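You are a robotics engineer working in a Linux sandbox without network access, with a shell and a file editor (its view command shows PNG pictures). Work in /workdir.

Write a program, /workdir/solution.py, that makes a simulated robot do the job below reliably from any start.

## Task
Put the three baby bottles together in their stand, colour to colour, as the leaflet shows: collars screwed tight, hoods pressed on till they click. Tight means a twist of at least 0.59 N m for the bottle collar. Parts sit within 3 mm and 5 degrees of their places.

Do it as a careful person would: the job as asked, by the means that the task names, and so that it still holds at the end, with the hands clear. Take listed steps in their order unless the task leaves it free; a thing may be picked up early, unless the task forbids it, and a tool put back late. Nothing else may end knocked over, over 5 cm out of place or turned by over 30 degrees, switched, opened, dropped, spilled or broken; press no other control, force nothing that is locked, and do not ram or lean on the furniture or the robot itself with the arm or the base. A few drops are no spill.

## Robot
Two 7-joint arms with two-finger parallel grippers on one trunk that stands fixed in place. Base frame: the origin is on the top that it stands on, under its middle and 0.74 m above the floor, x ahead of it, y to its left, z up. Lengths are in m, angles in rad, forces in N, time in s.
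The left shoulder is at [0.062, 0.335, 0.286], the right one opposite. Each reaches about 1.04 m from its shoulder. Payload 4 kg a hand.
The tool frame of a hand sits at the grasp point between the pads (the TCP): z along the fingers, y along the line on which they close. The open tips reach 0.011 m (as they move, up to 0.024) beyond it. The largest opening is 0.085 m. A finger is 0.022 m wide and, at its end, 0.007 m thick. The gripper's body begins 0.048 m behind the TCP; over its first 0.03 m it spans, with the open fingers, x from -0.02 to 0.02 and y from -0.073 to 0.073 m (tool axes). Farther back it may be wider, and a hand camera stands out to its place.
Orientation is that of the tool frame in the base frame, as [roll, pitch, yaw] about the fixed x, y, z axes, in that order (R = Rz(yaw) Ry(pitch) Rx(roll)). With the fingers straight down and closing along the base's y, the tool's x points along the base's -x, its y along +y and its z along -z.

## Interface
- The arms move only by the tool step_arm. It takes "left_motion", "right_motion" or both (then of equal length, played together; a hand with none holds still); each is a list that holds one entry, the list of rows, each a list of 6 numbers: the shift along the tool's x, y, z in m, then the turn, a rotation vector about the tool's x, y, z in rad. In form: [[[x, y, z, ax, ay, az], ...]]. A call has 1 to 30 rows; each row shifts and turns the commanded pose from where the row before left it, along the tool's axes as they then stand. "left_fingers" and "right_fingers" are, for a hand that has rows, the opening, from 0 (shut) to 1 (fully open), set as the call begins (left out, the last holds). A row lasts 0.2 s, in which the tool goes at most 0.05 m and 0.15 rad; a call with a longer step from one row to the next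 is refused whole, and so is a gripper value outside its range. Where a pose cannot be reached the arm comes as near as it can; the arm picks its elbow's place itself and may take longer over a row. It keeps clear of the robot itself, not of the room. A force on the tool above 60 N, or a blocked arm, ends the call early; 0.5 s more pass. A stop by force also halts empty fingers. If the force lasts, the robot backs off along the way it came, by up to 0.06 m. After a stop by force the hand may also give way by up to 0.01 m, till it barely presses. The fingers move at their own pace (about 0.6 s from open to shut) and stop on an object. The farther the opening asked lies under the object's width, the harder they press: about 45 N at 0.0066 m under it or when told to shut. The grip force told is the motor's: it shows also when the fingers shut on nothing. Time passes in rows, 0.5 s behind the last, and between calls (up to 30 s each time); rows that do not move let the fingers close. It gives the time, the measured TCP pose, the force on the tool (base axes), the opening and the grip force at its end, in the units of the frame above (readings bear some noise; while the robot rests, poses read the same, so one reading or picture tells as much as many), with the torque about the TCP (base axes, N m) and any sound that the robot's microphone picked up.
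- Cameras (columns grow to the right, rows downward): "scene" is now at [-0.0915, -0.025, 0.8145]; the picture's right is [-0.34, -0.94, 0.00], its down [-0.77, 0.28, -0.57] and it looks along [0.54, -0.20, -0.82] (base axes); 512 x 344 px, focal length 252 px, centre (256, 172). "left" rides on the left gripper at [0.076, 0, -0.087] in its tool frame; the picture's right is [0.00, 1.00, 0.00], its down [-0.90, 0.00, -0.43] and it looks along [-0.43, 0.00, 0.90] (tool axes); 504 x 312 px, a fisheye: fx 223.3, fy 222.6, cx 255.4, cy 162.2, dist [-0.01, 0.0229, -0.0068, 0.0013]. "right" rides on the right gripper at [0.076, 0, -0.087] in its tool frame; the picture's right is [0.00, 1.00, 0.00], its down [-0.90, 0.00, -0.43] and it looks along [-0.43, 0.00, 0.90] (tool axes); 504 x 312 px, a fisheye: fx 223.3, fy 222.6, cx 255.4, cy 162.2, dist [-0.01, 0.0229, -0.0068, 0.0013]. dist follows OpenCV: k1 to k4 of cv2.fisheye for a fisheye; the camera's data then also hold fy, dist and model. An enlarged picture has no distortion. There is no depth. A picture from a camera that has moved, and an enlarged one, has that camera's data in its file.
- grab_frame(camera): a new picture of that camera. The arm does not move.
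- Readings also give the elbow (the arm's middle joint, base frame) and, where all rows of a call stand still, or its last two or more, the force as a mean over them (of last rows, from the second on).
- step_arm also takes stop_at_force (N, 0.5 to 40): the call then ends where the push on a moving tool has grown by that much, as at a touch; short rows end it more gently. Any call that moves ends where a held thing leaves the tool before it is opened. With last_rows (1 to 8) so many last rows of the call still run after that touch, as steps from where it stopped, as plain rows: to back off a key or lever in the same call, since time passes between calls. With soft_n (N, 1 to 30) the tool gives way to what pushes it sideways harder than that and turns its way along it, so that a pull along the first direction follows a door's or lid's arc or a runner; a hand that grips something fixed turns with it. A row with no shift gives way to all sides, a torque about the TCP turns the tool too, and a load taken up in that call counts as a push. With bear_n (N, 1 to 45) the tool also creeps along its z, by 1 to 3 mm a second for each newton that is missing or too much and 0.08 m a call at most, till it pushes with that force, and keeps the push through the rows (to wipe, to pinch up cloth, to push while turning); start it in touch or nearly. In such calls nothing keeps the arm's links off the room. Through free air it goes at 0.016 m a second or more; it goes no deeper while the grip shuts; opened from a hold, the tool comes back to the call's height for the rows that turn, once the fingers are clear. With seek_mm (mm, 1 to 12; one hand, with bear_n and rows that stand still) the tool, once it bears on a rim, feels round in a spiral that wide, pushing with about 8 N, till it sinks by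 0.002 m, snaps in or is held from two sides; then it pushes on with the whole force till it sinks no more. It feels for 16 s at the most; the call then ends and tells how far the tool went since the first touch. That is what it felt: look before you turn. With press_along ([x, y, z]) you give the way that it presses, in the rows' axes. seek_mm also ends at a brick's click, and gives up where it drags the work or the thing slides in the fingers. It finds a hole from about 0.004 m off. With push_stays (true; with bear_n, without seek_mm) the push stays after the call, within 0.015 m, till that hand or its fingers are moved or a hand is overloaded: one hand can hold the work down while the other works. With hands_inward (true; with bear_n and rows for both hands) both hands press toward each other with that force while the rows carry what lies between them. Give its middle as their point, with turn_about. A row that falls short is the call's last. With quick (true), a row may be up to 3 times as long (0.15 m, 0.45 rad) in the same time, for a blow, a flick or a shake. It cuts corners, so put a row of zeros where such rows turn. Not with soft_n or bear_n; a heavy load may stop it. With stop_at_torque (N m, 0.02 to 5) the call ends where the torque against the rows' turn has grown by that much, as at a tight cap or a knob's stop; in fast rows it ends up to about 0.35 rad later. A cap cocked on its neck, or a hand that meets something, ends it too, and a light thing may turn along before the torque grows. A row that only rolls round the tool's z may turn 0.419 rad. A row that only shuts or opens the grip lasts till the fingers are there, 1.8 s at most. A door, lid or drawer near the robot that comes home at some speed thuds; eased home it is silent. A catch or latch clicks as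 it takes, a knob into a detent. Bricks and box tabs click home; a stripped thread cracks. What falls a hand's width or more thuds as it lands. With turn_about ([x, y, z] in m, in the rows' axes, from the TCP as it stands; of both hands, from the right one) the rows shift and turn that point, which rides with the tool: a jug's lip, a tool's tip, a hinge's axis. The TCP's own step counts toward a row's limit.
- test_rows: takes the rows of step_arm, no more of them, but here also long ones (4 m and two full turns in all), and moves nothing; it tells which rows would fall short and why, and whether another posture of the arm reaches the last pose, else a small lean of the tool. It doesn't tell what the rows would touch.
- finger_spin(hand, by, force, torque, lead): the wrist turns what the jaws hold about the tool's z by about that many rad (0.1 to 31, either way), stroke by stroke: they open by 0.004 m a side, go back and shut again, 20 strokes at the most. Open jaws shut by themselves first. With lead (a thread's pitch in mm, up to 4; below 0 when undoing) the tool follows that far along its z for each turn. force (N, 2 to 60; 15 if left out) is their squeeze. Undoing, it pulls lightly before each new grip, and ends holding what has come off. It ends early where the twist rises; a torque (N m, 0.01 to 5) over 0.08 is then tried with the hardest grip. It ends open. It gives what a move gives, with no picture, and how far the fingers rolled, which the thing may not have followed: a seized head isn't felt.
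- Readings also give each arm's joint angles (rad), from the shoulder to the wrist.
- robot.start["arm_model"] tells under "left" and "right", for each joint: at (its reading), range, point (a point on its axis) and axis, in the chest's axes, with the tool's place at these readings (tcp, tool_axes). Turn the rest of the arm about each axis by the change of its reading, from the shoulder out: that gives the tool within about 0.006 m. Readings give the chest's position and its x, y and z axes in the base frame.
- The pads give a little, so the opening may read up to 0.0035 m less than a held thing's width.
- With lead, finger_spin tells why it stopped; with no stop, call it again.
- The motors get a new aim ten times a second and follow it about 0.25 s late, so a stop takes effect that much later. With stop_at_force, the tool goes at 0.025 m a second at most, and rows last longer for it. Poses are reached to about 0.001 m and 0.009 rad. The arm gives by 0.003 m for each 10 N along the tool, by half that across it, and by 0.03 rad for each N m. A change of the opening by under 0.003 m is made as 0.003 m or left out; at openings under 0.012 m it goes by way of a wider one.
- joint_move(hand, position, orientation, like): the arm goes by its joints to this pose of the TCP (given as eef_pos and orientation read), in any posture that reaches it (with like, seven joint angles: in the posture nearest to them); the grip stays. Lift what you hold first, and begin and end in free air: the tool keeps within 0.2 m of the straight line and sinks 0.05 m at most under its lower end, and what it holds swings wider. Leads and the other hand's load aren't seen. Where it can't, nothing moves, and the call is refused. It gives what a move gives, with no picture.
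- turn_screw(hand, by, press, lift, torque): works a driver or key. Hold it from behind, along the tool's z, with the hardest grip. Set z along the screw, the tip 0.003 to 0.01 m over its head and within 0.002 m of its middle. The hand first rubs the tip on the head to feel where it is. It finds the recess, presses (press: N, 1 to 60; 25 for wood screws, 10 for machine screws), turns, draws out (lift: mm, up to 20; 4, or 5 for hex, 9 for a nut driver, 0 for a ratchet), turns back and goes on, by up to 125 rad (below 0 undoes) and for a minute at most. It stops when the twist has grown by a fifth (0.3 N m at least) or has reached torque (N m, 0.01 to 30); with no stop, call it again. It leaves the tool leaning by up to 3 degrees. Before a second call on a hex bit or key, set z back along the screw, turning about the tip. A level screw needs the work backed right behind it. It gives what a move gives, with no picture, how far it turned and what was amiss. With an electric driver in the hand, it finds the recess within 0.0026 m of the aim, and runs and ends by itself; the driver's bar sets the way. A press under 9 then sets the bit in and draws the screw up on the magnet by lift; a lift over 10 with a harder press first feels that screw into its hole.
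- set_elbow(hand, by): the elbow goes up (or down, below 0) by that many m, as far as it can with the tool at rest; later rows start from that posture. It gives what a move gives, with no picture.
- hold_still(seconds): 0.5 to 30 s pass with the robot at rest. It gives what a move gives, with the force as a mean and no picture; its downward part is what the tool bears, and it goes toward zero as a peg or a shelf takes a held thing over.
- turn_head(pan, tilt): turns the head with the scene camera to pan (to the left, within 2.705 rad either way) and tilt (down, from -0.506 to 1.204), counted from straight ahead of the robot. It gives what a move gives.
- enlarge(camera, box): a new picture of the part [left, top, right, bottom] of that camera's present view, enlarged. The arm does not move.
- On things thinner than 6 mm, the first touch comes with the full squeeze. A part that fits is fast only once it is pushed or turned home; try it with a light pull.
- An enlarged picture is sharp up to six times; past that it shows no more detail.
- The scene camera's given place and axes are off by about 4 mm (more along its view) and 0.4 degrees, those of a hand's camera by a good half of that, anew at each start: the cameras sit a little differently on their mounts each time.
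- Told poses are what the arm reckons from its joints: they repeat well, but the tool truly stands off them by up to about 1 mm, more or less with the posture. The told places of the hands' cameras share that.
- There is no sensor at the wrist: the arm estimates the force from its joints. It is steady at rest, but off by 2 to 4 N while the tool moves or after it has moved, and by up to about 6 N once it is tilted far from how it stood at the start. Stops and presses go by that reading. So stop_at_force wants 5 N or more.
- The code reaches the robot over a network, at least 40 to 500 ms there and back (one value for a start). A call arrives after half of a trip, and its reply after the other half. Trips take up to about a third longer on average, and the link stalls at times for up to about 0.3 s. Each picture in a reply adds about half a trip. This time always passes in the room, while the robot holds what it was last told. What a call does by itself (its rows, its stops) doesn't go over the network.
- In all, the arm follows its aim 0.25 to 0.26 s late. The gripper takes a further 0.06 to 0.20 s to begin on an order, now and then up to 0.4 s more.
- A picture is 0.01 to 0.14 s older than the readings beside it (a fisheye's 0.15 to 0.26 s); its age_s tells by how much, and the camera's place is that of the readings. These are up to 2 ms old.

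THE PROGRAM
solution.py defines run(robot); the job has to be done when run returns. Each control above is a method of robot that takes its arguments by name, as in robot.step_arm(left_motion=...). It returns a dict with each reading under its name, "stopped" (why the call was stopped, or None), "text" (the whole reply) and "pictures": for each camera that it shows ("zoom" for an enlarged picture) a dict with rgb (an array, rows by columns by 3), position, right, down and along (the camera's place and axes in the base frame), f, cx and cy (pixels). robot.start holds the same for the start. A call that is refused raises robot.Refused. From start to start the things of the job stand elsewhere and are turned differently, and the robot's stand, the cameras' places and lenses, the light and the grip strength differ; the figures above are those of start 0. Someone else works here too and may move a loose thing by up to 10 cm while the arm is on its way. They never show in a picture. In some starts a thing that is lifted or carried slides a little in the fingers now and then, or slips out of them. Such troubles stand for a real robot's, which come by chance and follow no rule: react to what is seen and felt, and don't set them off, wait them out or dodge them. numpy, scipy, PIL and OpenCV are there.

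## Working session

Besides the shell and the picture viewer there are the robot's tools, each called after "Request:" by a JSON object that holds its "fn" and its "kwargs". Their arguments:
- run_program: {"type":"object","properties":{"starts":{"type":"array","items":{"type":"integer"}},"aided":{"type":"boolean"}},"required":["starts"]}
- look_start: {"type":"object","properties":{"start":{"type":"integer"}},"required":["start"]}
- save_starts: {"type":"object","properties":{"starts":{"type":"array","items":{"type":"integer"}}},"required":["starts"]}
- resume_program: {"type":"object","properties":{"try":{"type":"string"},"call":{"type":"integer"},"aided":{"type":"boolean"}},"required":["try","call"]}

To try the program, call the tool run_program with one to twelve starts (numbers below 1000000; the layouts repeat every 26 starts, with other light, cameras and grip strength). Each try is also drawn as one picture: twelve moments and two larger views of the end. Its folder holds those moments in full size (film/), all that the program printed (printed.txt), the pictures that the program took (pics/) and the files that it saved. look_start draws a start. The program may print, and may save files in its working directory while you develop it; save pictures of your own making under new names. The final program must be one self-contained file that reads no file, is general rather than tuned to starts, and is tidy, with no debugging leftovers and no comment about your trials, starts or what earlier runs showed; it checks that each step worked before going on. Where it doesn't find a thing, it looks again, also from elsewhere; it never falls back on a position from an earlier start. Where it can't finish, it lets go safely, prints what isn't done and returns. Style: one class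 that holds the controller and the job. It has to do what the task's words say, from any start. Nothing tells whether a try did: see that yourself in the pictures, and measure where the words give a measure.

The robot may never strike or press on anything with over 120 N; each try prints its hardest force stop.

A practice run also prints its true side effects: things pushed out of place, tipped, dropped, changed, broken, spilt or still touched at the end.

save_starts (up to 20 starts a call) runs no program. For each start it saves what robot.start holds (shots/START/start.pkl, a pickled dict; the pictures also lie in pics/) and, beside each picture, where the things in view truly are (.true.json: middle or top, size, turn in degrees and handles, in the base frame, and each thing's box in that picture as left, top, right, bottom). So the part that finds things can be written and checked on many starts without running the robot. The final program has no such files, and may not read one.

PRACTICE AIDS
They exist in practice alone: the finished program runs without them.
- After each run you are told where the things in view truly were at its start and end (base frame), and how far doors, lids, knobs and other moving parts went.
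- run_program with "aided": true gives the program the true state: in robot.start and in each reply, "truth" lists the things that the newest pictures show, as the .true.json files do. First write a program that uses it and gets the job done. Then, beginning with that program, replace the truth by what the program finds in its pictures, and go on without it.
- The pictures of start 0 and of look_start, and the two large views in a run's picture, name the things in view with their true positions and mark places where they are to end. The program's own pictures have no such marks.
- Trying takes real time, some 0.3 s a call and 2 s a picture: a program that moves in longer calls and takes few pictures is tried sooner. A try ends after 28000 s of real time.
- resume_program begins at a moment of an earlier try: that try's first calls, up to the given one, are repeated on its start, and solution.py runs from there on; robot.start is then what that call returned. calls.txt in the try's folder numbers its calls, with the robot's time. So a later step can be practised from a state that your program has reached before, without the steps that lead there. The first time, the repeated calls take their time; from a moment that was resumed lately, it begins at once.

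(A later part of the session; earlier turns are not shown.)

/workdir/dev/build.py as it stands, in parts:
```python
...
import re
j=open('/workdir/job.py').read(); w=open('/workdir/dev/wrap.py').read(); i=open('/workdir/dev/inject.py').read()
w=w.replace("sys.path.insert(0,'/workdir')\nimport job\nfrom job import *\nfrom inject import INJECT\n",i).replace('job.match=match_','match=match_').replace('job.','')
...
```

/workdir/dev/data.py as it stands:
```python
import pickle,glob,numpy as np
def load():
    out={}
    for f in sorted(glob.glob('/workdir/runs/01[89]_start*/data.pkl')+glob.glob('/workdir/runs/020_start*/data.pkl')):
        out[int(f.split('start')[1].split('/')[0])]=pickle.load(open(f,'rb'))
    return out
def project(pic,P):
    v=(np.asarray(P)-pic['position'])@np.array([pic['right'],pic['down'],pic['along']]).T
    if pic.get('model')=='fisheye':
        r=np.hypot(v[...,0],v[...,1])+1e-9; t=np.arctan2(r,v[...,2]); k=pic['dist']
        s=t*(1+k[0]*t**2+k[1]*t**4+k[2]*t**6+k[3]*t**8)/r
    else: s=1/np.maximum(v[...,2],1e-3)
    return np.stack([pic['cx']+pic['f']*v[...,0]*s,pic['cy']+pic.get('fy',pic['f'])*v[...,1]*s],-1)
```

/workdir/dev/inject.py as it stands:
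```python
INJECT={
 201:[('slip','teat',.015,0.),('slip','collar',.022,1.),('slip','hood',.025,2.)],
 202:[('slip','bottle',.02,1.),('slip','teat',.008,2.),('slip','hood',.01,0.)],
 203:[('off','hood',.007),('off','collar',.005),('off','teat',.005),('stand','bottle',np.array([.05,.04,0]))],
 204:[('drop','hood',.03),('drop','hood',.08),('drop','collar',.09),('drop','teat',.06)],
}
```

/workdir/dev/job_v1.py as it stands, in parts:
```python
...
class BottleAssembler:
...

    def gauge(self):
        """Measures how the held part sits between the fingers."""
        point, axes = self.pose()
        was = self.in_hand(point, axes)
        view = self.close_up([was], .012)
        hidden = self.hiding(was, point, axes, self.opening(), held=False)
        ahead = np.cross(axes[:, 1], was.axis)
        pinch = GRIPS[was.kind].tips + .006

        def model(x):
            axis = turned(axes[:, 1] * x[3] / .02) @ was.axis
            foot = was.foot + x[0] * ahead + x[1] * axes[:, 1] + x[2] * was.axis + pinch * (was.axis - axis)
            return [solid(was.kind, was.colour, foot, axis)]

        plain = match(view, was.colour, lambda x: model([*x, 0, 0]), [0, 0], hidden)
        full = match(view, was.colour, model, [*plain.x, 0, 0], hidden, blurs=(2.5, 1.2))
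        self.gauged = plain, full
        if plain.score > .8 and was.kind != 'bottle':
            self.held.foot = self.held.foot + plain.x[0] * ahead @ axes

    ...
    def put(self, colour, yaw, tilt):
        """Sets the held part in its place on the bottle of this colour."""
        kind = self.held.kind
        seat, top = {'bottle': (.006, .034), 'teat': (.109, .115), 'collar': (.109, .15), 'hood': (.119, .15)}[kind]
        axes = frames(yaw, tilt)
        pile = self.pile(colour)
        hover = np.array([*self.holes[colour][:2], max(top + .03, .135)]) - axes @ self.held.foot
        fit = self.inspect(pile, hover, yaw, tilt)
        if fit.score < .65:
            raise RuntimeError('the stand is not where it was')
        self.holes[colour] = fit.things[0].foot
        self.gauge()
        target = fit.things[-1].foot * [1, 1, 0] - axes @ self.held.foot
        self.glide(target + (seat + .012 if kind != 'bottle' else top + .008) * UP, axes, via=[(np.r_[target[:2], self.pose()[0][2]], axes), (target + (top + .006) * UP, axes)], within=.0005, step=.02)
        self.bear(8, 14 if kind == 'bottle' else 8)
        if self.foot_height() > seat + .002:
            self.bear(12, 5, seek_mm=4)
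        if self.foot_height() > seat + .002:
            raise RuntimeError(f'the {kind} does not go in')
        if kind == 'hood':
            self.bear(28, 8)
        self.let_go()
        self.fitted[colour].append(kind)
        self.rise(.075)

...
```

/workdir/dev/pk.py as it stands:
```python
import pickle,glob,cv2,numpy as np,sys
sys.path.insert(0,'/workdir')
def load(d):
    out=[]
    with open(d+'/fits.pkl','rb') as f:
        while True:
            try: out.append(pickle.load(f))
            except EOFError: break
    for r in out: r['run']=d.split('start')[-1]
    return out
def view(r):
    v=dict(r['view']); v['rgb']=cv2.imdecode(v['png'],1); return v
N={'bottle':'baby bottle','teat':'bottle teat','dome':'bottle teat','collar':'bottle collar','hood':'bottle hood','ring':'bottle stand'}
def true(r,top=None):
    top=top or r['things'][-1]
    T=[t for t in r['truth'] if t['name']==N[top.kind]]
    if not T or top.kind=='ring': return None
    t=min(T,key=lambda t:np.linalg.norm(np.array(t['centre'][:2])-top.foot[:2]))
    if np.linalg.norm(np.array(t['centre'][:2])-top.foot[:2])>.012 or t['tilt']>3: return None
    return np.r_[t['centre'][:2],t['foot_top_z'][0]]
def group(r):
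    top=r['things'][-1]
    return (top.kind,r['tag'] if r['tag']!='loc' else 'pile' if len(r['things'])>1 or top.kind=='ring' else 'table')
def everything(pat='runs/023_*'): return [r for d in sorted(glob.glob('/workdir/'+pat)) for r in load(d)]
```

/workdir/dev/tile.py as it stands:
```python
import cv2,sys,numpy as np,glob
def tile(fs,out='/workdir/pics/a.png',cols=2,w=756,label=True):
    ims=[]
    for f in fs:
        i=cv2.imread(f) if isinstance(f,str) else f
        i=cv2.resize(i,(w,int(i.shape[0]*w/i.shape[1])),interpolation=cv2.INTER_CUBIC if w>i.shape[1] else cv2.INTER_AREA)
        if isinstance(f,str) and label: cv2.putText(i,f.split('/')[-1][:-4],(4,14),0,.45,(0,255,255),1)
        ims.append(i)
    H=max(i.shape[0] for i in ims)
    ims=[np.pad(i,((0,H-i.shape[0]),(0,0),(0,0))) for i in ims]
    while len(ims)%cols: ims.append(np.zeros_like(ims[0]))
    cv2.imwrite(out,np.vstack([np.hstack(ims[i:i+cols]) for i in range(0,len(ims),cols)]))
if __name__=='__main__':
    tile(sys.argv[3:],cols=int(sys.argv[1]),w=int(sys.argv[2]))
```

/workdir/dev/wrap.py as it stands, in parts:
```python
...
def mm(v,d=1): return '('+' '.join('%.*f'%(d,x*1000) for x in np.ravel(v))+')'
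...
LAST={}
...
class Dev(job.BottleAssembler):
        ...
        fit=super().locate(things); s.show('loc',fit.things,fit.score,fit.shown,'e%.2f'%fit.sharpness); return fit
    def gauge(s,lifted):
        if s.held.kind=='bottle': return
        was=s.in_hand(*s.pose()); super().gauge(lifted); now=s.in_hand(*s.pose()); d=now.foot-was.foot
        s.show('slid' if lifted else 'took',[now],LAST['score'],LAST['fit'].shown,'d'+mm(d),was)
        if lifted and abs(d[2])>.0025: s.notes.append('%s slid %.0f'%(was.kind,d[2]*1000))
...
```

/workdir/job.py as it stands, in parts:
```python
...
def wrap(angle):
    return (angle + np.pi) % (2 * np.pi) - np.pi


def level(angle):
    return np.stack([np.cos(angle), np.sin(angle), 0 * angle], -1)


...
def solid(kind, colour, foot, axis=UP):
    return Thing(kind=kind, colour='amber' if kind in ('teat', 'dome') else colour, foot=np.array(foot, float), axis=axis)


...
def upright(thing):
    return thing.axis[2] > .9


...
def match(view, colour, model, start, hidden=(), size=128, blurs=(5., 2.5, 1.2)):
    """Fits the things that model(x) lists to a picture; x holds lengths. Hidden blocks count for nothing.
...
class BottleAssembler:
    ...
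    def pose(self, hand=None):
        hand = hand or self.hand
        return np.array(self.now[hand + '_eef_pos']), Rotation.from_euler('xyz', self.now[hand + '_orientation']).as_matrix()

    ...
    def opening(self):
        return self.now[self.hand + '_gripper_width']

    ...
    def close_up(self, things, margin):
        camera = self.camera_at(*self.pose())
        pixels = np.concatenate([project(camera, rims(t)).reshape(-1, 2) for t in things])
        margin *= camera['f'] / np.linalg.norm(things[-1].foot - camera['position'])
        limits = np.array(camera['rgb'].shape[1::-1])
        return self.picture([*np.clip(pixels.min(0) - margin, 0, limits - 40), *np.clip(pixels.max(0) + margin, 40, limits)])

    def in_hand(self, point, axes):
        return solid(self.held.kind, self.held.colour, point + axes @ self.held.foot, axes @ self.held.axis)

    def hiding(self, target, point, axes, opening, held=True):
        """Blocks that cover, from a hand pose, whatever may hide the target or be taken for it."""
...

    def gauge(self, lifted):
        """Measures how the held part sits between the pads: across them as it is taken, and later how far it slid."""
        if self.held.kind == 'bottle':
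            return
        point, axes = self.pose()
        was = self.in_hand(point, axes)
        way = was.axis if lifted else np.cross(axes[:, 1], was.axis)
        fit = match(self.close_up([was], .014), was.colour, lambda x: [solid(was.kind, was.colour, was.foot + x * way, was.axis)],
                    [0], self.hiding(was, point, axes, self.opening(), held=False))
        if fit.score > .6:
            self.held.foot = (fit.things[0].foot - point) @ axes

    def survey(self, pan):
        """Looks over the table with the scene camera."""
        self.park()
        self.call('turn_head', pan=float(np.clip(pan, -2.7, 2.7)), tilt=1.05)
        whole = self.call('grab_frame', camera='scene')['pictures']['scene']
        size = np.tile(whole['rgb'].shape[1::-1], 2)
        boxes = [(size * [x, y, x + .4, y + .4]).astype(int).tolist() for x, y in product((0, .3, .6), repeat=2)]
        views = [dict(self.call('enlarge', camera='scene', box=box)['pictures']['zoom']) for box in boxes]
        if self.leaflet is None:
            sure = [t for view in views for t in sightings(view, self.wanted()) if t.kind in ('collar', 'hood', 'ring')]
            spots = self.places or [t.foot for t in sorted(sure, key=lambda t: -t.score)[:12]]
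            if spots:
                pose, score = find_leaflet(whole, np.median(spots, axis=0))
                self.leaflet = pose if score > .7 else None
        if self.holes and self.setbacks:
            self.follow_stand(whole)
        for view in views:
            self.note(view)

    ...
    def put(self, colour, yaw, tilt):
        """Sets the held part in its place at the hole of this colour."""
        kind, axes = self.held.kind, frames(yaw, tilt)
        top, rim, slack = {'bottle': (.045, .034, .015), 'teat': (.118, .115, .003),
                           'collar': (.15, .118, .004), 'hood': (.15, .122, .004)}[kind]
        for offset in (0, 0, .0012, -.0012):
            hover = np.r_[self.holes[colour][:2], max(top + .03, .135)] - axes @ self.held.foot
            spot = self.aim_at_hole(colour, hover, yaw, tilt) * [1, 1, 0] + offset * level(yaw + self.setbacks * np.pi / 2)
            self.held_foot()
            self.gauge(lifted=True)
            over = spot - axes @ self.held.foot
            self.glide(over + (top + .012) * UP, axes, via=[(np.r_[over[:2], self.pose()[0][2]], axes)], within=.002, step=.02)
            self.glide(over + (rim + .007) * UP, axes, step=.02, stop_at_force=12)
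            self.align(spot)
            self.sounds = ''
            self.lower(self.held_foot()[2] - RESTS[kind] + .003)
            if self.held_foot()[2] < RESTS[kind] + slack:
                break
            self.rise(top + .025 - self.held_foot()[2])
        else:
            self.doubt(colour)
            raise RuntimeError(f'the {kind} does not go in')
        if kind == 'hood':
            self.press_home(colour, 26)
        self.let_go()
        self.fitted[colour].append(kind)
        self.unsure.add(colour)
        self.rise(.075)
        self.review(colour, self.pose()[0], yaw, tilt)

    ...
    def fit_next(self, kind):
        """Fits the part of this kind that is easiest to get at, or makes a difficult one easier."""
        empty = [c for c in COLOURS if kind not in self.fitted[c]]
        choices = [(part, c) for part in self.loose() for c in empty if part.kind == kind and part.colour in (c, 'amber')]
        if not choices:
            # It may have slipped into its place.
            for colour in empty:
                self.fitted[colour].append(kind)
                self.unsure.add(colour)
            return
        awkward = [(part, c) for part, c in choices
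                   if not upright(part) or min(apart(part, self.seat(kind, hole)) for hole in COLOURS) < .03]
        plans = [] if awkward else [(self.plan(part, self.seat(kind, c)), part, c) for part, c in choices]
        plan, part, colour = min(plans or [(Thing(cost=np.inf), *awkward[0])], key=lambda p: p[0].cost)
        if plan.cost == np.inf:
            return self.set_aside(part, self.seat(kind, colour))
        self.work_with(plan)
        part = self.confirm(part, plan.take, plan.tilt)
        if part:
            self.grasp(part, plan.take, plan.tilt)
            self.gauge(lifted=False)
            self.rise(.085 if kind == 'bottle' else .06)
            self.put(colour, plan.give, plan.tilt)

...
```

```bash
cd /workdir/runs; n=$(grep -n "recover" 033_start333/log.txt | head -1 | cut -d: -f1); sed -n "$((n-52)),$((n+60))p" 033_start333/log.txt | grep -E "^==|FIT|forc=7" | cut -c1-170 | sed 's/ T([^)]*)//'; cat /workdir/dev/fitpics.py
```

```text
  FIT28@123 loc b bottle(215 -41) s0.74 v1.00  e0.66
  FIT29@124 slid a teat(277 -36) s0.87 v0.75  d(-0.0 0.0 -0.0)
  #127 sl3 forc=7 p(214.6 -40.5 145.2) y-1.18 t0.01 F(2 0 4) w23.1 g44 stopped in row 3 (left hand): the force on the tool changed by as much as was as
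== review blue -1.18 0.0
  FIT30@131 loc a teat(214 -40) s0.98 v1.00  e0.79
== confirm a teat(158 -327) 0.12 -0.52
  FIT31@133 loc a teat(156 -325) s0.96 v1.00  e0.67
  FIT32@140 took a teat(153 -325) s0.92 v0.85  d(-2.4 -0.3 -0.0)
== put teat green -0.68 -0.52
  FIT33@143 loc g bottle(215 -123) s0.90 v1.00  e0.68
  FIT34@144 slid a teat(230 -136) s0.93 v0.85  d(-0.0 -0.0 -0.2)
  #147 sl3 forc=7 p(224.1 -130.8 152.5) y-0.68 t-0.52 F(1 -0 1) w22.7 g44 stopped in row 3 (left hand): the force on the tool changed by as much as was
  FIT35@150 loc g bottle(215 -123) s0.90 v1.00  e0.67
  FIT36@151 slid a teat(230 -134) s0.93 v0.85  d(-0.0 0.0 0.0)
  #154 sl3 forc=7 p(224.3 -130.0 152.5) y-0.69 t-0.52 F(-2 0 4) w22.7 g44 stopped in row 3 (left hand): the force on the tool changed by as much as w
  FIT37@157 loc g bottle(215 -123) s0.90 v1.00  e0.66
  FIT38@158 slid a teat(230 -135) s0.93 v0.85  d(0.0 -0.0 -0.0)
  #163 sl3 forc=7 p(225.1 -130.6 152.6) y-0.68 t-0.52 F(1 -2 3) w22.7 g44 stopped in row 3 (left hand): the force on the tool changed by as much as wa
  FIT39@166 loc g bottle(215 -123) s0.90 v1.00  e0.68
  FIT40@167 slid a teat(231 -134) s0.93 v0.85  d(-0.0 0.0 0.0)
  #170 sl3 forc=7 p(223.0 -130.2 152.0) y-0.69 t-0.53 F(1 -0 4) w22.7 g44 stopped in row 3 (left hand): the force on the tool changed by as much as wa
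== recover RuntimeError('the teat does not go in')
== set_down
  #174 sl7 forc=7 p(168.2 -324.8 39.1) y0.11 t-0.53 F(0 1 7) w22.7 g44
== go_ready
== survey 0.14
== search True leaflet [ 0.4192  0.0239 -1.5596] holes {'green': '(215 -123)', 'blue': '(215 -41)', 'pink': '(215 41)'}
== review green 0.93 0.0
  FIT41@194 loc g bottle(214 -123) s0.83 v1.00  e0.64
== confirm a teat(163 -329) 0.06 -0.52
  FIT42@196 loc a teat(160 -325) s0.96 v1.00  e0.66
  FIT43@200 took a teat(159 -326) s0.90 v0.85  d(-1.1 -0.1 0.0)
== put teat green 0.94 -0.52
  FIT44@203 loc g bottle(214 -123) s0.85 v1.00  e0.64
  FIT45@204 slid a teat(214 -122) s0.88 v0.85  d(0.0 -0.0 -0.3)
  #207 sr3 forc=7 p(220.2 -114.2 146.8) y0.93 t-0.53 F(-2 0 2) w22.7 g44 stopped in row 3 (right hand): the force on the tool changed by as much as w
== review green 0.94 -0.52
  FIT46@211 loc a teat(214 -122) s0.96 v1.00  e0.62
== confirm p collar(38 101) 1.9 0.0
  FIT47@213 loc p collar(36 102) s0.89 v1.00  e0.91
  FIT48@217 took p collar(36 103) s0.90 v0.90  d(-0.0 0.1 -0.0)
== put collar pink 1.17 0.00
  FIT49@220 loc a teat(216 41) s0.95 v1.00  e0.88
  FIT50@221 slid p collar(208 23) s0.93 v0.90  d(0.0 -0.0 -0.2)
  #224 sr3 forc=7 p(215.7 40.6 132.5) y1.17 t0.00 F(-1 -0 1) w46.4 g46 stopped in row 3 (right hand): the force on the tool changed by as much as was 
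== review pink 1.17 0.0
  FIT51@228 loc p collar(215 40) s0.87 v1.00  e0.81
== screw pink
"""fitpics.py run cols width i…: recorded close-ups with the fitted outline"""
from pk import *
from job import project,rims
from tile import tile
R=load('/workdir/runs/'+sys.argv[1]); ims=[]
for i in sys.argv[4:]:
    r=R[int(i)]; v=view(r); im=v['rgb'][...,::-1].copy()
    for ring in rims(r['things'][-1]): cv2.polylines(im,[np.round(project(v,ring)).astype(np.int32)],True,(0,0,255),1)
    cv2.putText(im,'%s s%.2f'%(i,r['score']),(5,25),0,.8,(0,255,255),2); ims.append(im)
tile(ims,cols=int(sys.argv[2]),w=int(sys.argv[3]))
```

```bash
cd /workdir/runs; grep -E "^  #(13[4-9]|14[0-9]|17[1-6]|19[7-9]|20[0-7]) " 033_start333/log.txt | cut -c1-120 | sed 's/ T([^)]*)//'; sed -n '/== set_down/,$p' 033_start328/log.txt | grep -E "^==|FIT|forc=7|fing=14" | head -16 | cut -c1-130; cd /workdir/dev; python fitpics.py 033_start333 3 420 31 32 34 42 43 45; grep -n "def tile" -A8 tile.py
```

```text
  #134 sl3 fing=42 p(164.6 -324.6 73.5) y0.12 t-0.52 F(2 0 1) w42.4 g0
  #135 sl3 forc=12 p(164.5 -323.4 37.4) y0.12 t-0.52 F(-0 -0 3) w42.4 g0
  #136 sl3 forc=12 p(165.6 -324.7 38.4) y0.12 t-0.53 F(-0 0 2) w42.4 g0
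  #137 sl3 forc=12 p(164.3 -325.0 37.6) y0.11 t-0.52 F(-1 -0 1) w42.4 g0
  #138 sl3 forc=12 p(165.1 -324.0 38.3) y0.12 t-0.53 F(-0 -0 1) w42.4 g0
  #139 sl2 fing=14 p(165.1 -324.0 38.3) y0.12 t-0.53 F(-0 0 1) w22.7 g44
  #141 sl4  p(165.1 -323.1 97.8) y0.12 t-0.53 F(-0 -0 0) w22.7 g44
  #142 sl9  p(238.7 -143.2 216.3) y-0.68 t-0.52 F(0 -1 1) w22.7 g44
  #145 sl6  p(223.8 -129.6 167.9) y-0.69 t-0.52 F(2 -0 2) w22.7 g44
  #146 sl3 forc=12 p(223.6 -130.1 160.7) y-0.68 t-0.52 F(0 -1 1) w22.7 g44
  #147 sl3 forc=7 p(224.1 -130.8 152.5) y-0.68 t-0.52 F(1 -0 1) w22.7 g44 stopped in row 3 (left hand
  #148 sl3  p(223.8 -130.7 181.8) y-0.68 t-0.52 F(1 0 1) w22.7 g44
  #149 sl3  p(239.0 -141.3 216.5) y-0.69 t-0.52 F(2 -1 1) w22.7 g44
  #171 sl3  p(222.8 -130.3 181.3) y-0.69 t-0.53 F(1 -0 2) w22.7 g44
  #172 sl3  p(223.0 -129.8 209.2) y-0.69 t-0.53 F(1 -1 1) w22.7 g44
  #173 sl9  p(167.0 -324.7 88.2) y0.11 t-0.53 F(1 0 3) w22.7 g45
  #174 sl7 forc=7 p(168.2 -324.8 39.1) y0.11 t-0.53 F(0 1 7) w22.7 g44
  #175 sl1 fing=36 p(168.2 -324.8 38.9) y0.11 t-0.53 F(0 -0 3) w36.0 g0
  #176 sl4  p(167.7 -324.9 116.2) y0.11 t-0.53 F(1 -0 2) w36.0 g0
  #197 sr3 fing=42 p(168.7 -324.8 73.9) y0.06 t-0.53 F(0 0 2) w42.0 g0
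  #198 sr3 forc=12 p(169.0 -325.2 37.7) y0.06 t-0.53 F(-1 2 1) w42.0 g0
  #199 sr2 fing=14 p(169.1 -325.2 37.8) y0.06 t-0.53 F(-1 2 2) w22.7 g44
  #201 sr4  p(169.2 -325.3 98.5) y0.06 t-0.52 F(-1 1 -0) w22.7 g44
  #202 sr10  p(219.9 -114.1 185.2) y0.93 t-0.52 F(0 -0 2) w22.7 g44
  #205 sr4  p(220.1 -115.1 168.3) y0.93 t-0.52 F(0 -0 2) w22.7 g44
  #206 sr3 forc=12 p(220.5 -114.2 160.3) y0.93 t-0.53 F(-1 0 2) w22.7 g44
  #207 sr3 forc=7 p(220.2 -114.2 146.8) y0.93 t-0.53 F(-2 0 2) w22.7 g44 stopped in row 3 (right ha
== set_down
  #186 sr7 forc=7 p(12.4 -431.9 38.2) y-1.78 t-0.52 F(-0 -1 2) T(0.04 -0.07 0.08) w22.8 g38 stopped in row 7 (right hand): the for
== go_ready
== survey -0.92
== look_from right -0.53 0.33 0.05
== search True leaflet [ 0.3945 -0.4827 -1.5676] holes {'green': '(210 -621)', 'blue': '(210 -539)', 'pink': '(209 -457)'}
== review green -1.08 0.0
  FIT35@211 loc g bottle(210 -621) s0.88 v1.00  e0.64
== confirm a teat(12 -421) -1.78 -0.52
  FIT36@213 loc a teat(14 -423) s0.97 v1.00  e0.65
  #216 sr2 fing=14 p(12.1 -431.9 38.2) y-1.77 t-0.52 F(-0 1 2) T(-0.18 -0.03 -0.05) w22.8 g37
  FIT37@217 took a teat(14 -421) s0.90 v0.86  d(0.3 1.6 0.0)
== put teat green -1.08 -0.52
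  FIT38@220 loc g bottle(210 -621) s0.92 v1.00  e0.65
  FIT39@221 slid a teat(210 -619) s0.91 v0.84  d(0.0 -0.0 -0.3)
  #226 sr3 forc=7 p(214.8 -629.3 147.3) y-1.08 t-0.52 F(0 -0 3) T(-0.04 -0.16 -0.07) w22.8 g37 stopped in row 3 (right hand): the 
2:def tile(fs,out='/workdir/pics/a.png',cols=2,w=756,label=True):
3-    ims=[]
4-    for f in fs:
5-        i=cv2.imread(f) if isinstance(f,str) else f
6-        i=cv2.resize(i,(w,int(i.shape[0]*w/i.shape[1])),interpolation=cv2.INTER_CUBIC if w>i.shape[1] else cv2.INTER_AREA)
7-        if isinstance(f,str) and label: cv2.putText(i,f.split('/')[-1][:-4],(4,14),0,.45,(0,255,255),1)
8-        ims.append(i)
9-    H=max(i.shape[0] for i in ims)
10-    ims=[np.pad(i,((0,H-i.shape[0]),(0,0),(0,0))) for i in ims]
```

View /workdir/pics/a.png

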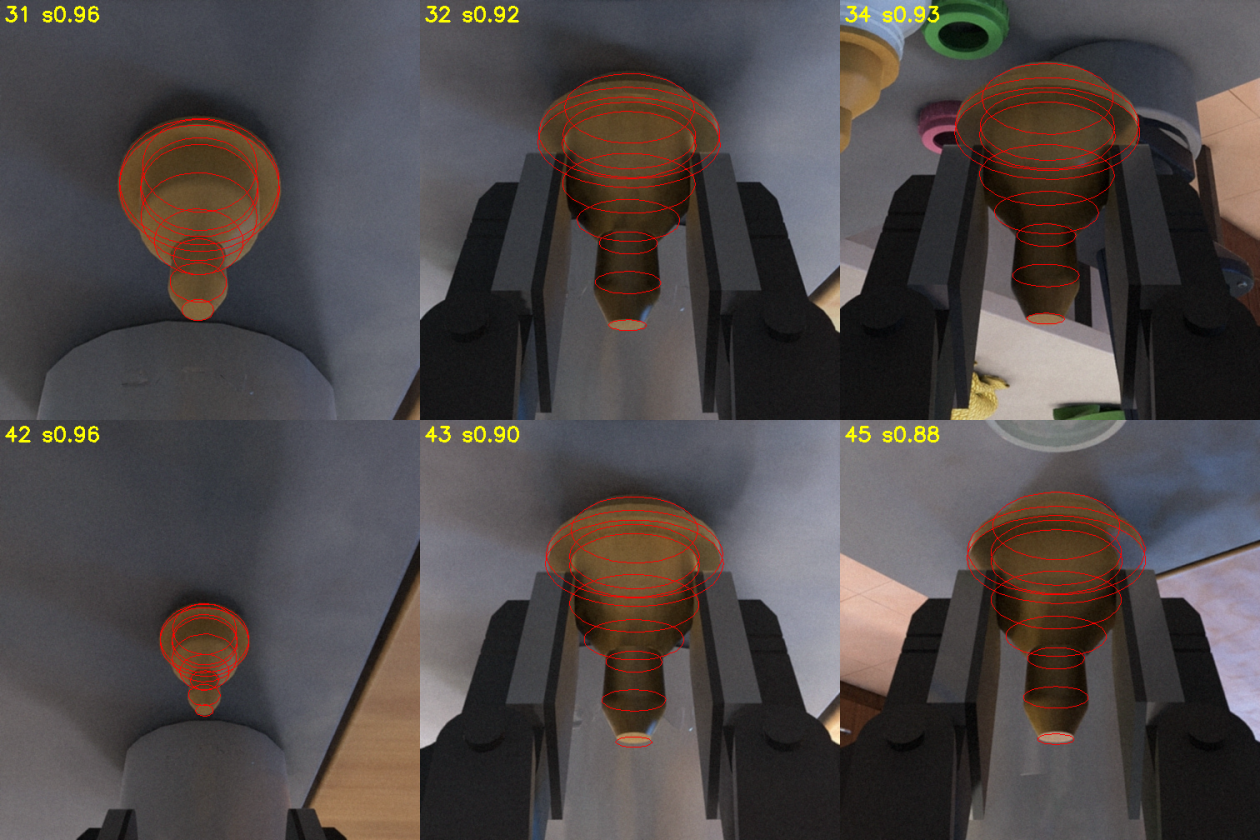

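```bash
cd /workdir/dev; cat pk.py; cat > t_took.py <<'E'
from pk import *
import glob,collections
from job import *
G=collections.defaultdict(list)
for d in sorted(glob.glob('/workdir/runs/03[0-3]*')):
    try: R=load(d)
    except Exception: continue
    for r in R:
        if r['tag']!='took' or not upright(r['was']): continue
        p,A=r['pose']; tilt=np.arctan2(A[2,0],-A[2,2]); yaw=np.arctan2(A[0,1],-A[1,1]); w=level(yaw)
        was,now=r['was'],r['things'][0]; dd=(now.foot-was.foot)@w*1000
        T=[t for t in r['truth'] if was.kind in t['name']]
        e=[np.nan]*2
        if T:
            t=min(T,key=lambda t:np.linalg.norm(np.array(t['centre'][:2])-was.foot[:2])); c=np.array(t['centre'])
            e=[(x.foot-c)@w*1000 for x in (was,now)]
        G[was.kind,round(tilt,1)].append([dd,*e])
for k in sorted(G):
    a=np.array(G[k]); ok=~np.isnan(a[:,1])
    print(k,len(a),'d mean %.1f sd %.1f max %.1f'%(a[:,0].mean(),a[:,0].std(),abs(a[:,0]).max()),'| n%d'%ok.sum(),*(['before %.1f±%.1f after %.1f±%.1f'%(a[ok,1].mean(),a[ok,1].std(),a[ok,2].mean(),a[ok,2].std())] if ok.any() else []))
E
python t_took.py
```

```text
import pickle,glob,cv2,numpy as np,sys
sys.path.insert(0,'/workdir')
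def load(d):
    out=[]
    with open(d+'/fits.pkl','rb') as f:
        while True:
            try: out.append(pickle.load(f))
            except EOFError: break
    for r in out: r['run']=d.split('start')[-1]
    return out
def view(r):
    v=dict(r['view']); v['rgb']=cv2.imdecode(v['png'],1); return v
N={'bottle':'baby bottle','teat':'bottle teat','dome':'bottle teat','collar':'bottle collar','hood':'bottle hood','ring':'bottle stand'}
def true(r,top=None):
    top=top or r['things'][-1]
    T=[t for t in r['truth'] if t['name']==N[top.kind]]
    if not T or top.kind=='ring': return None
    t=min(T,key=lambda t:np.linalg.norm(np.array(t['centre'][:2])-top.foot[:2]))
    if np.linalg.norm(np.array(t['centre'][:2])-top.foot[:2])>.012 or t['tilt']>3: return None
    return np.r_[t['centre'][:2],t['foot_top_z'][0]]
def group(r):
    top=r['things'][-1]
    return (top.kind,r['tag'] if r['tag']!='loc' else 'pile' if len(r['things'])>1 or top.kind=='ring' else 'table')
def everything(pat='runs/023_*'): return [r for d in sorted(glob.glob('/workdir/'+pat)) for r in load(d)]
('collar', np.float64(-0.5)) 3 d mean -0.3 sd 0.3 max 0.6 | n1 before -0.4±0.0 after -1.0±0.0
('collar', np.float64(-0.3)) 1 d mean -0.9 sd 0.0 max 0.9 | n1 before 0.0±0.0 after -0.9±0.0
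('collar', np.float64(-0.2)) 5 d mean 0.4 sd 0.5 max 1.2 | n2 before 0.2±0.6 after 0.2±0.5
('collar', np.float64(-0.0)) 68 d mean -0.0 sd 0.3 max 0.7 | n44 before -0.0±0.4 after -0.1±0.5
('collar', np.float64(0.1)) 1 d mean 0.3 sd 0.0 max 0.3 | n0
('collar', np.float64(0.3)) 2 d mean 0.3 sd 0.0 max 0.3 | n0
('collar', np.float64(0.4)) 1 d mean 0.4 sd 0.0 max 0.4 | n0
('hood', np.float64(-0.5)) 5 d mean -1.3 sd 2.3 max 5.8 | n3 before -0.3±0.3 after -2.4±2.9
('hood', np.float64(-0.4)) 3 d mean -0.0 sd 0.3 max 0.4 | n2 before -0.4±0.1 after -0.5±0.1
('hood', np.float64(-0.3)) 2 d mean 0.1 sd 0.1 max 0.2 | n2 before -0.5±0.3 after -0.3±0.2
('hood', np.float64(-0.2)) 10 d mean -0.0 sd 0.6 max 1.4 | n5 before -0.3±0.5 after -0.6±0.2
('hood', np.float64(-0.0)) 62 d mean 0.1 sd 0.4 max 1.5 | n40 before -0.3±0.5 after -0.2±0.6
('hood', np.float64(0.1)) 5 d mean -0.5 sd 0.4 max 1.1 | n2 before -0.0±0.2 after -0.7±0.7
('hood', np.float64(0.3)) 1 d mean -0.0 sd 0.0 max 0.0 | n0
('hood', np.float64(0.4)) 2 d mean 0.4 sd 0.1 max 0.6 | n0
('teat', np.float64(-0.5)) 5 d mean -1.9 sd 0.5 max 2.5 | n1 before 0.4±0.0 after -1.7±0.0
('teat', np.float64(-0.4)) 2 d mean -1.2 sd 0.3 max 1.5 | n0
('teat', np.float64(-0.3)) 2 d mean -0.6 sd 0.2 max 0.8 | n0
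('teat', np.float64(-0.2)) 4 d mean -0.2 sd 0.4 max 0.8 | n2 before -1.1±0.0 after -0.9±0.1
('teat', np.float64(0.0)) 68 d mean 0.3 sd 0.3 max 0.8 | n43 before -0.4±0.4 after -0.1±0.4
('teat', np.float64(0.1)) 5 d mean 0.2 sd 0.2 max 0.6 | n3 before -0.5±0.5 after -0.3±0.4
('teat', np.float64(0.3)) 2 d mean 0.3 sd 0.3 max 0.5 | n1 before -1.1±0.0 after -0.5±0.0
('teat', np.float64(0.4)) 1 d mean -0.2 sd 0.0 max 0.2 | n0
```

```bash
cd /workdir; python - <<'E'
s=open('job.py').read()
old=s[s.index("    def gauge(self, lifted):"):s.index("    def survey(self, pan):")]
new='''    def gauge(self):
        """Follows how far the held part has slid between the pads since it was first seen there."""
        if self.held.kind == 'bottle':
            return
        point, axes = self.pose()
        was = self.in_hand(point, axes)
        fit = match(self.close_up([was], .014), was.colour, lambda x: [solid(was.kind, was.colour, was.foot + x * was.axis, was.axis)],
                    [0], self.hiding(was, point, axes, self.opening(), held=False))
        if fit.score > .6:
            first = vars(self.held).setdefault('seen_at', fit.x[0])
            self.held.foot += (fit.x[0] - first) * self.held.axis

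'''
s=s.replace(old,new).replace("self.gauge(lifted=True)","self.gauge()").replace("self.gauge(lifted=False)","self.gauge()")
s=s.replace("""        for offset in (0, 0, .0012, -.0012):
            hover =""","""        for attempt in range(6):
            hover =""").replace("+ offset * level(yaw + self.setbacks * np.pi / 2)","+ .0017 * (attempt > 1) * level(yaw + attempt * np.pi / 2)")
open('job.py','w').write(s)
s=open('dev/wrap.py').read()
s=s.replace("""    def gauge(s,lifted):
        if s.held.kind=='bottle': return
        was=s.in_hand(*s.pose()); super().gauge(lifted);""","""    def gauge(s):
        if s.held.kind=='bottle': return
        lifted=hasattr(s.held,'seen_at'); was=s.in_hand(*s.pose()); super().gauge();""").replace("'d'+mm(d),was)","'d'+mm(d)+' x'+mm(LAST['fit'].x),was)")
open('dev/wrap.py','w').write(s)
E
cd runs; for r in 319 322 332; do echo "--- $r"; grep -B5 "== recover.*left the tool" 033_start$r/log.txt | cut -c1-125 | sed 's/ T([^)]*)//' | grep -v "recover"; done
```

```text
--- 319
  FIT9@64 loc p bottle(80 460) s0.97 v1.00  e0.63
  #65 sl3 fing=68 p(80.9 467.4 139.5) y1.48 t-0.53 F(0 0 1) w68.9 g0
  #66 sl4 forc=12 p(79.7 467.6 73.4) y1.49 t-0.52 F(0 0 2) w68.9 g0
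  #67 sl2 fing=40 p(79.7 467.6 73.5) y1.49 t-0.52 F(-0 0 2) w49.1 g43
  #68 sl4  p(80.0 467.2 158.4) y1.49 t-0.52 F(2 1 -1) w39.7 g0 stopped in row 4 (left hand): the held thi
--
  #88 sl4 forc=12 p(26.5 543.5 39.5) y2.15 t-0.26 F(0 1 1) w80.8 g0
  #89 sl2 fing=40 p(26.6 543.5 39.5) y2.15 t-0.26 F(1 1 1) w49.6 g50
  #90 sl4  p(25.9 544.2 100.4) y2.15 t-0.26 F(0 1 -0) w49.6 g50
== set_down
  #91 sl30  p(247.5 575.1 139.7) y0.78 t0.12 F(1 1 1) w38.4 g0 stopped in row 12 (left hand): the held thi
--- 322
  #102 sr3 fing=42 p(405.4 -110.4 77.1) y0.57 t0.14 F(-0 -1 2) w42.4 g0
  #103 sr3 forc=12 p(405.8 -110.9 36.8) y0.57 t0.14 F(-1 -1 1) w42.4 g0
  #104 sr2 fing=14 p(405.9 -110.9 37.0) y0.57 t0.14 F(-0 -1 1) w22.8 g34
  FIT21@105 took a teat(408 -110) s0.92 v0.73  d(0.3 0.2 0.0)
  #106 sr4  p(404.8 -110.9 96.9) y0.57 t0.14 F(1 -1 0) w13.6 g0 stopped in row 4 (right hand): the held th
--
  #611 sr2 fing=40 p(193.1 -0.8 40.6) y2.18 t0.42 F(-0 -2 6) w44.0 g18
  FIT62@612 took p hood(189 5) s0.94 v0.85  d(-0.3 0.5 -0.0)
  #613 sr4  p(193.1 -0.5 100.4) y2.18 t0.42 F(1 -1 0) w43.6 g19
== put hood pink 0.26 0.42
  #614 sr18  p(401.7 26.9 201.3) y1.40 t0.42 F(0 -1 1) w38.4 g0 heard: thud stopped in row 7 (right hand)
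--- 332
  #124 sl2 fing=14 p(754.8 389.3 35.8) y0.07 t-0.00 F(-0 -0 -1) w22.7 g34
  FIT26@125 took a teat(756 389) s0.88 v0.75  d(0.7 0.0 0.0)
  #126 sl4  p(754.6 389.6 95.3) y0.07 t-0.00 F(-1 -2 -1) w22.7 g34
== put teat green 0.09 0.00
  #127 sl11  p(512.1 436.7 182.1) y0.09 t0.01 F(-0 -0 -0) w14.3 g0 heard: thud stopped in row 11 (left han
```

```bash
cd /workdir/dev; cat t_aside.py; grep -n "GRIPS\[" ../job.py | cut -c1-140; sed -n '/== recover/,$p' ../runs/033_start332/log.txt | grep -E "^==|FIT|^     " | grep -v -E "go_ready|look_from" | head -14 | cut -c1-260
```

```text
from t_plan import *
rng=np.random.default_rng(int(sys.argv[1])); out=[]
for n in range(int(sys.argv[2])):
    s=rng.integers(26); A=world(s); A.mount_errors={h:0 for h in HANDS}; A.setbacks=1
    if len(A.loose())<12 or A.leaflet is None: continue
    A.places=[p.foot for p in A.loose()]+[A.stand()[0]*[1,1,0]]
    kind=KINDS[n%4]; ki=KINDS.index(kind); k=rng.integers(3)
    for i,c in enumerate(COLOURS): A.fitted[c]=list(KINDS[:ki+(i<k)])
    col=COLOURS[k]; p=[p for p in A.loose() if p.kind==kind and p.colour in(col,'amber')][0]; A.forget(p); A.held=Thing(kind=kind,colour=p.colour)
    for _ in range(100):
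        spot=A.holes[col]*[1,1,0]+np.r_[rng.normal(0,.09,2),0]; lean=np.pi if kind=='collar' or kind=='hood' and rng.random()<.5 else LYING[kind]
        q=resting(kind,p.colour,spot,lean,rng.uniform(-3.14,3.14))
        if A.distance('left',rims(q).reshape(-1,3)).min()>-.002 and A.distance('right',rims(q).reshape(-1,3)).min()>-.002: break
    room=A.distance('left',middle_of(q)); A.held=None; A.remember(q); t0=time.time(); P=A.plan_aside(q,A.seat(kind,col))
    best=min(A.effort(h,q,GRIPS[kind].around+.004,.07,WIDE_TILTS)[1].min() for h in HANDS)
    print(s,kind,'lean%d room %d take %.0f cost %.0f'%(np.degrees(lean),room*1000,best,P.cost),'' if P.cost==np.inf else '%d>%d'%(np.degrees(P.tilt),np.degrees(P.place[2])),'%.0fs'%(time.time()-t0),end=' | ',flush=True)
97:    grip, corner = GRIPS[part.kind], .006 * np.cos(tilt) + .011 * abs(np.sin(tilt))
682:        grip = GRIPS[part.kind]
693:        opening, turns = GRIPS[part.kind].around + .004, WIDE_TILTS - WIDE_TILTS[:, None]
1105:        fit = self.inspect([part], hover, yaw, tilt, GRIPS[part.kind].around)
1115:        grip, point = GRIPS[part.kind], grip_point(part, yaw, tilt)
1137:        self.play([STILL], max(self.opening(), GRIPS[self.held.kind].width) + .012)
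1280:        self.play([STILL] * 2, GRIPS['collar'].shut)
1281:        if abs(self.opening() - GRIPS['collar'].width) > .003:
== recover RuntimeError('a move was stopped: stopped in row 11 (left hand): the held thing left the tool; the commanded pose is now the measured one')
== survey 0.28
== search True leaflet [0.4783 0.5865 1.0084] holes {'pink': '(608 497)', 'blue': '(553 436)', 'green': '(499 374)'}
     p hood(235 357) 0.92 ; b hood(391 139) 0.90 ; g hood(613 141) 0.89 ; a teat(509 442) 0.85 ; b collar(341 58) 0.79 ; g collar(357 223) 0.79 ; p collar(469 239) 0.77 
== set_aside a teat(509 442) a teat(499 374)
== confirm a teat(509 442) 0.23 0.0
  FIT27@150 loc a teat(509 434) s0.95 v0.73  e0.71
== recover RuntimeError('there is no way to take the teat')
== survey 0.28
== search True leaflet [0.4783 0.5865 1.0084] holes {'pink': '(608 497)', 'blue': '(553 436)', 'green': '(499 374)'}
     p hood(236 359) 0.93 ; b hood(391 139) 0.91 ; g hood(613 141) 0.89 ; g collar(357 223) 0.80 ; p collar(469 239) 0.78 ; b collar(341 57) 0.78 ; a teat(510 432) 0.88 
== set_aside a teat(510 432) a teat(499 374)
== confirm a teat(510 432) -0.21 0.0
  FIT28@183 loc a teat(508 433) s0.95 v0.99  e0.86
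```

```bash
cd /workdir/dev; cat t_plan.py | head -30; cp ../job.py job_v5.py
```

```text
import sys,time,pickle,json,glob; sys.path[:0]=['/workdir','/workdir/dev']
from job import *
from data import load
np.set_printoptions(precision=3,suppress=True)
D=load()
N={'baby bottle':'bottle','bottle teat':'teat','bottle collar':'collar','bottle hood':'hood'}
def world(s):
    st=pickle.load(open(f'/workdir/shots/{s}/start.pkl','rb')); T={}
    for f in glob.glob(f'/workdir/shots/{s}/pics/*.true.json'):
        j=json.load(open(f))
        for t in (j['things'] if isinstance(j,dict) else j): T.setdefault((t['name'],round(t['centre'][0],3),round(t['centre'][1],3)),t)
    for t in D.get(s+26,{}).get('truth',[]): T.setdefault((t['name'],round(t['centre'][0],3),round(t['centre'][1],3)),t)
    A=BottleAssembler(Thing(start=st)); n={}
    for t in T.values():
        if t['name'] in N and all(np.linalg.norm(q.foot[:2]-t['centre'][:2])>.01 for q in A.seen):
            k=N[t['name']]; n[k]=n.get(k,-1)+1; p=solid(k,COLOURS[n[k]],[*t['centre'][:2],0]); p.score=.9; A.seen.append(p)
        y=np.radians(t['yaw']) if 'yaw' in t else 0
        if t['name']=='bottle stand': A.holes={c:np.array([*t['centre'][:2],.034])+(i-1)*.081*level(y) for i,c in enumerate(COLOURS)}
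        if t['name']=='bottle leaflet': A.leaflet=np.array([*(np.array(t['centre'])-.0965*level(y+np.pi/2))[:2],y])
    if s==5: A.leaflet=np.array([.135,.65,1.48])
    if s==7: A.leaflet=np.array([-.02,.39,1.61])
    return A
if __name__=='__main__':
  for s in range(26):
    A=world(s); A.mount_errors={h:0 for h in HANDS}; out=[]; t0=time.time()
    for kind in KINDS:
        o=''
        for p in [p for p in A.loose() if p.kind==kind]:
            P=[A.plan(p,np.array([*A.holes[c][:2],SEATS[kind]])) for c in COLOURS]
            w=max(P,key=lambda p:p.cost)
```

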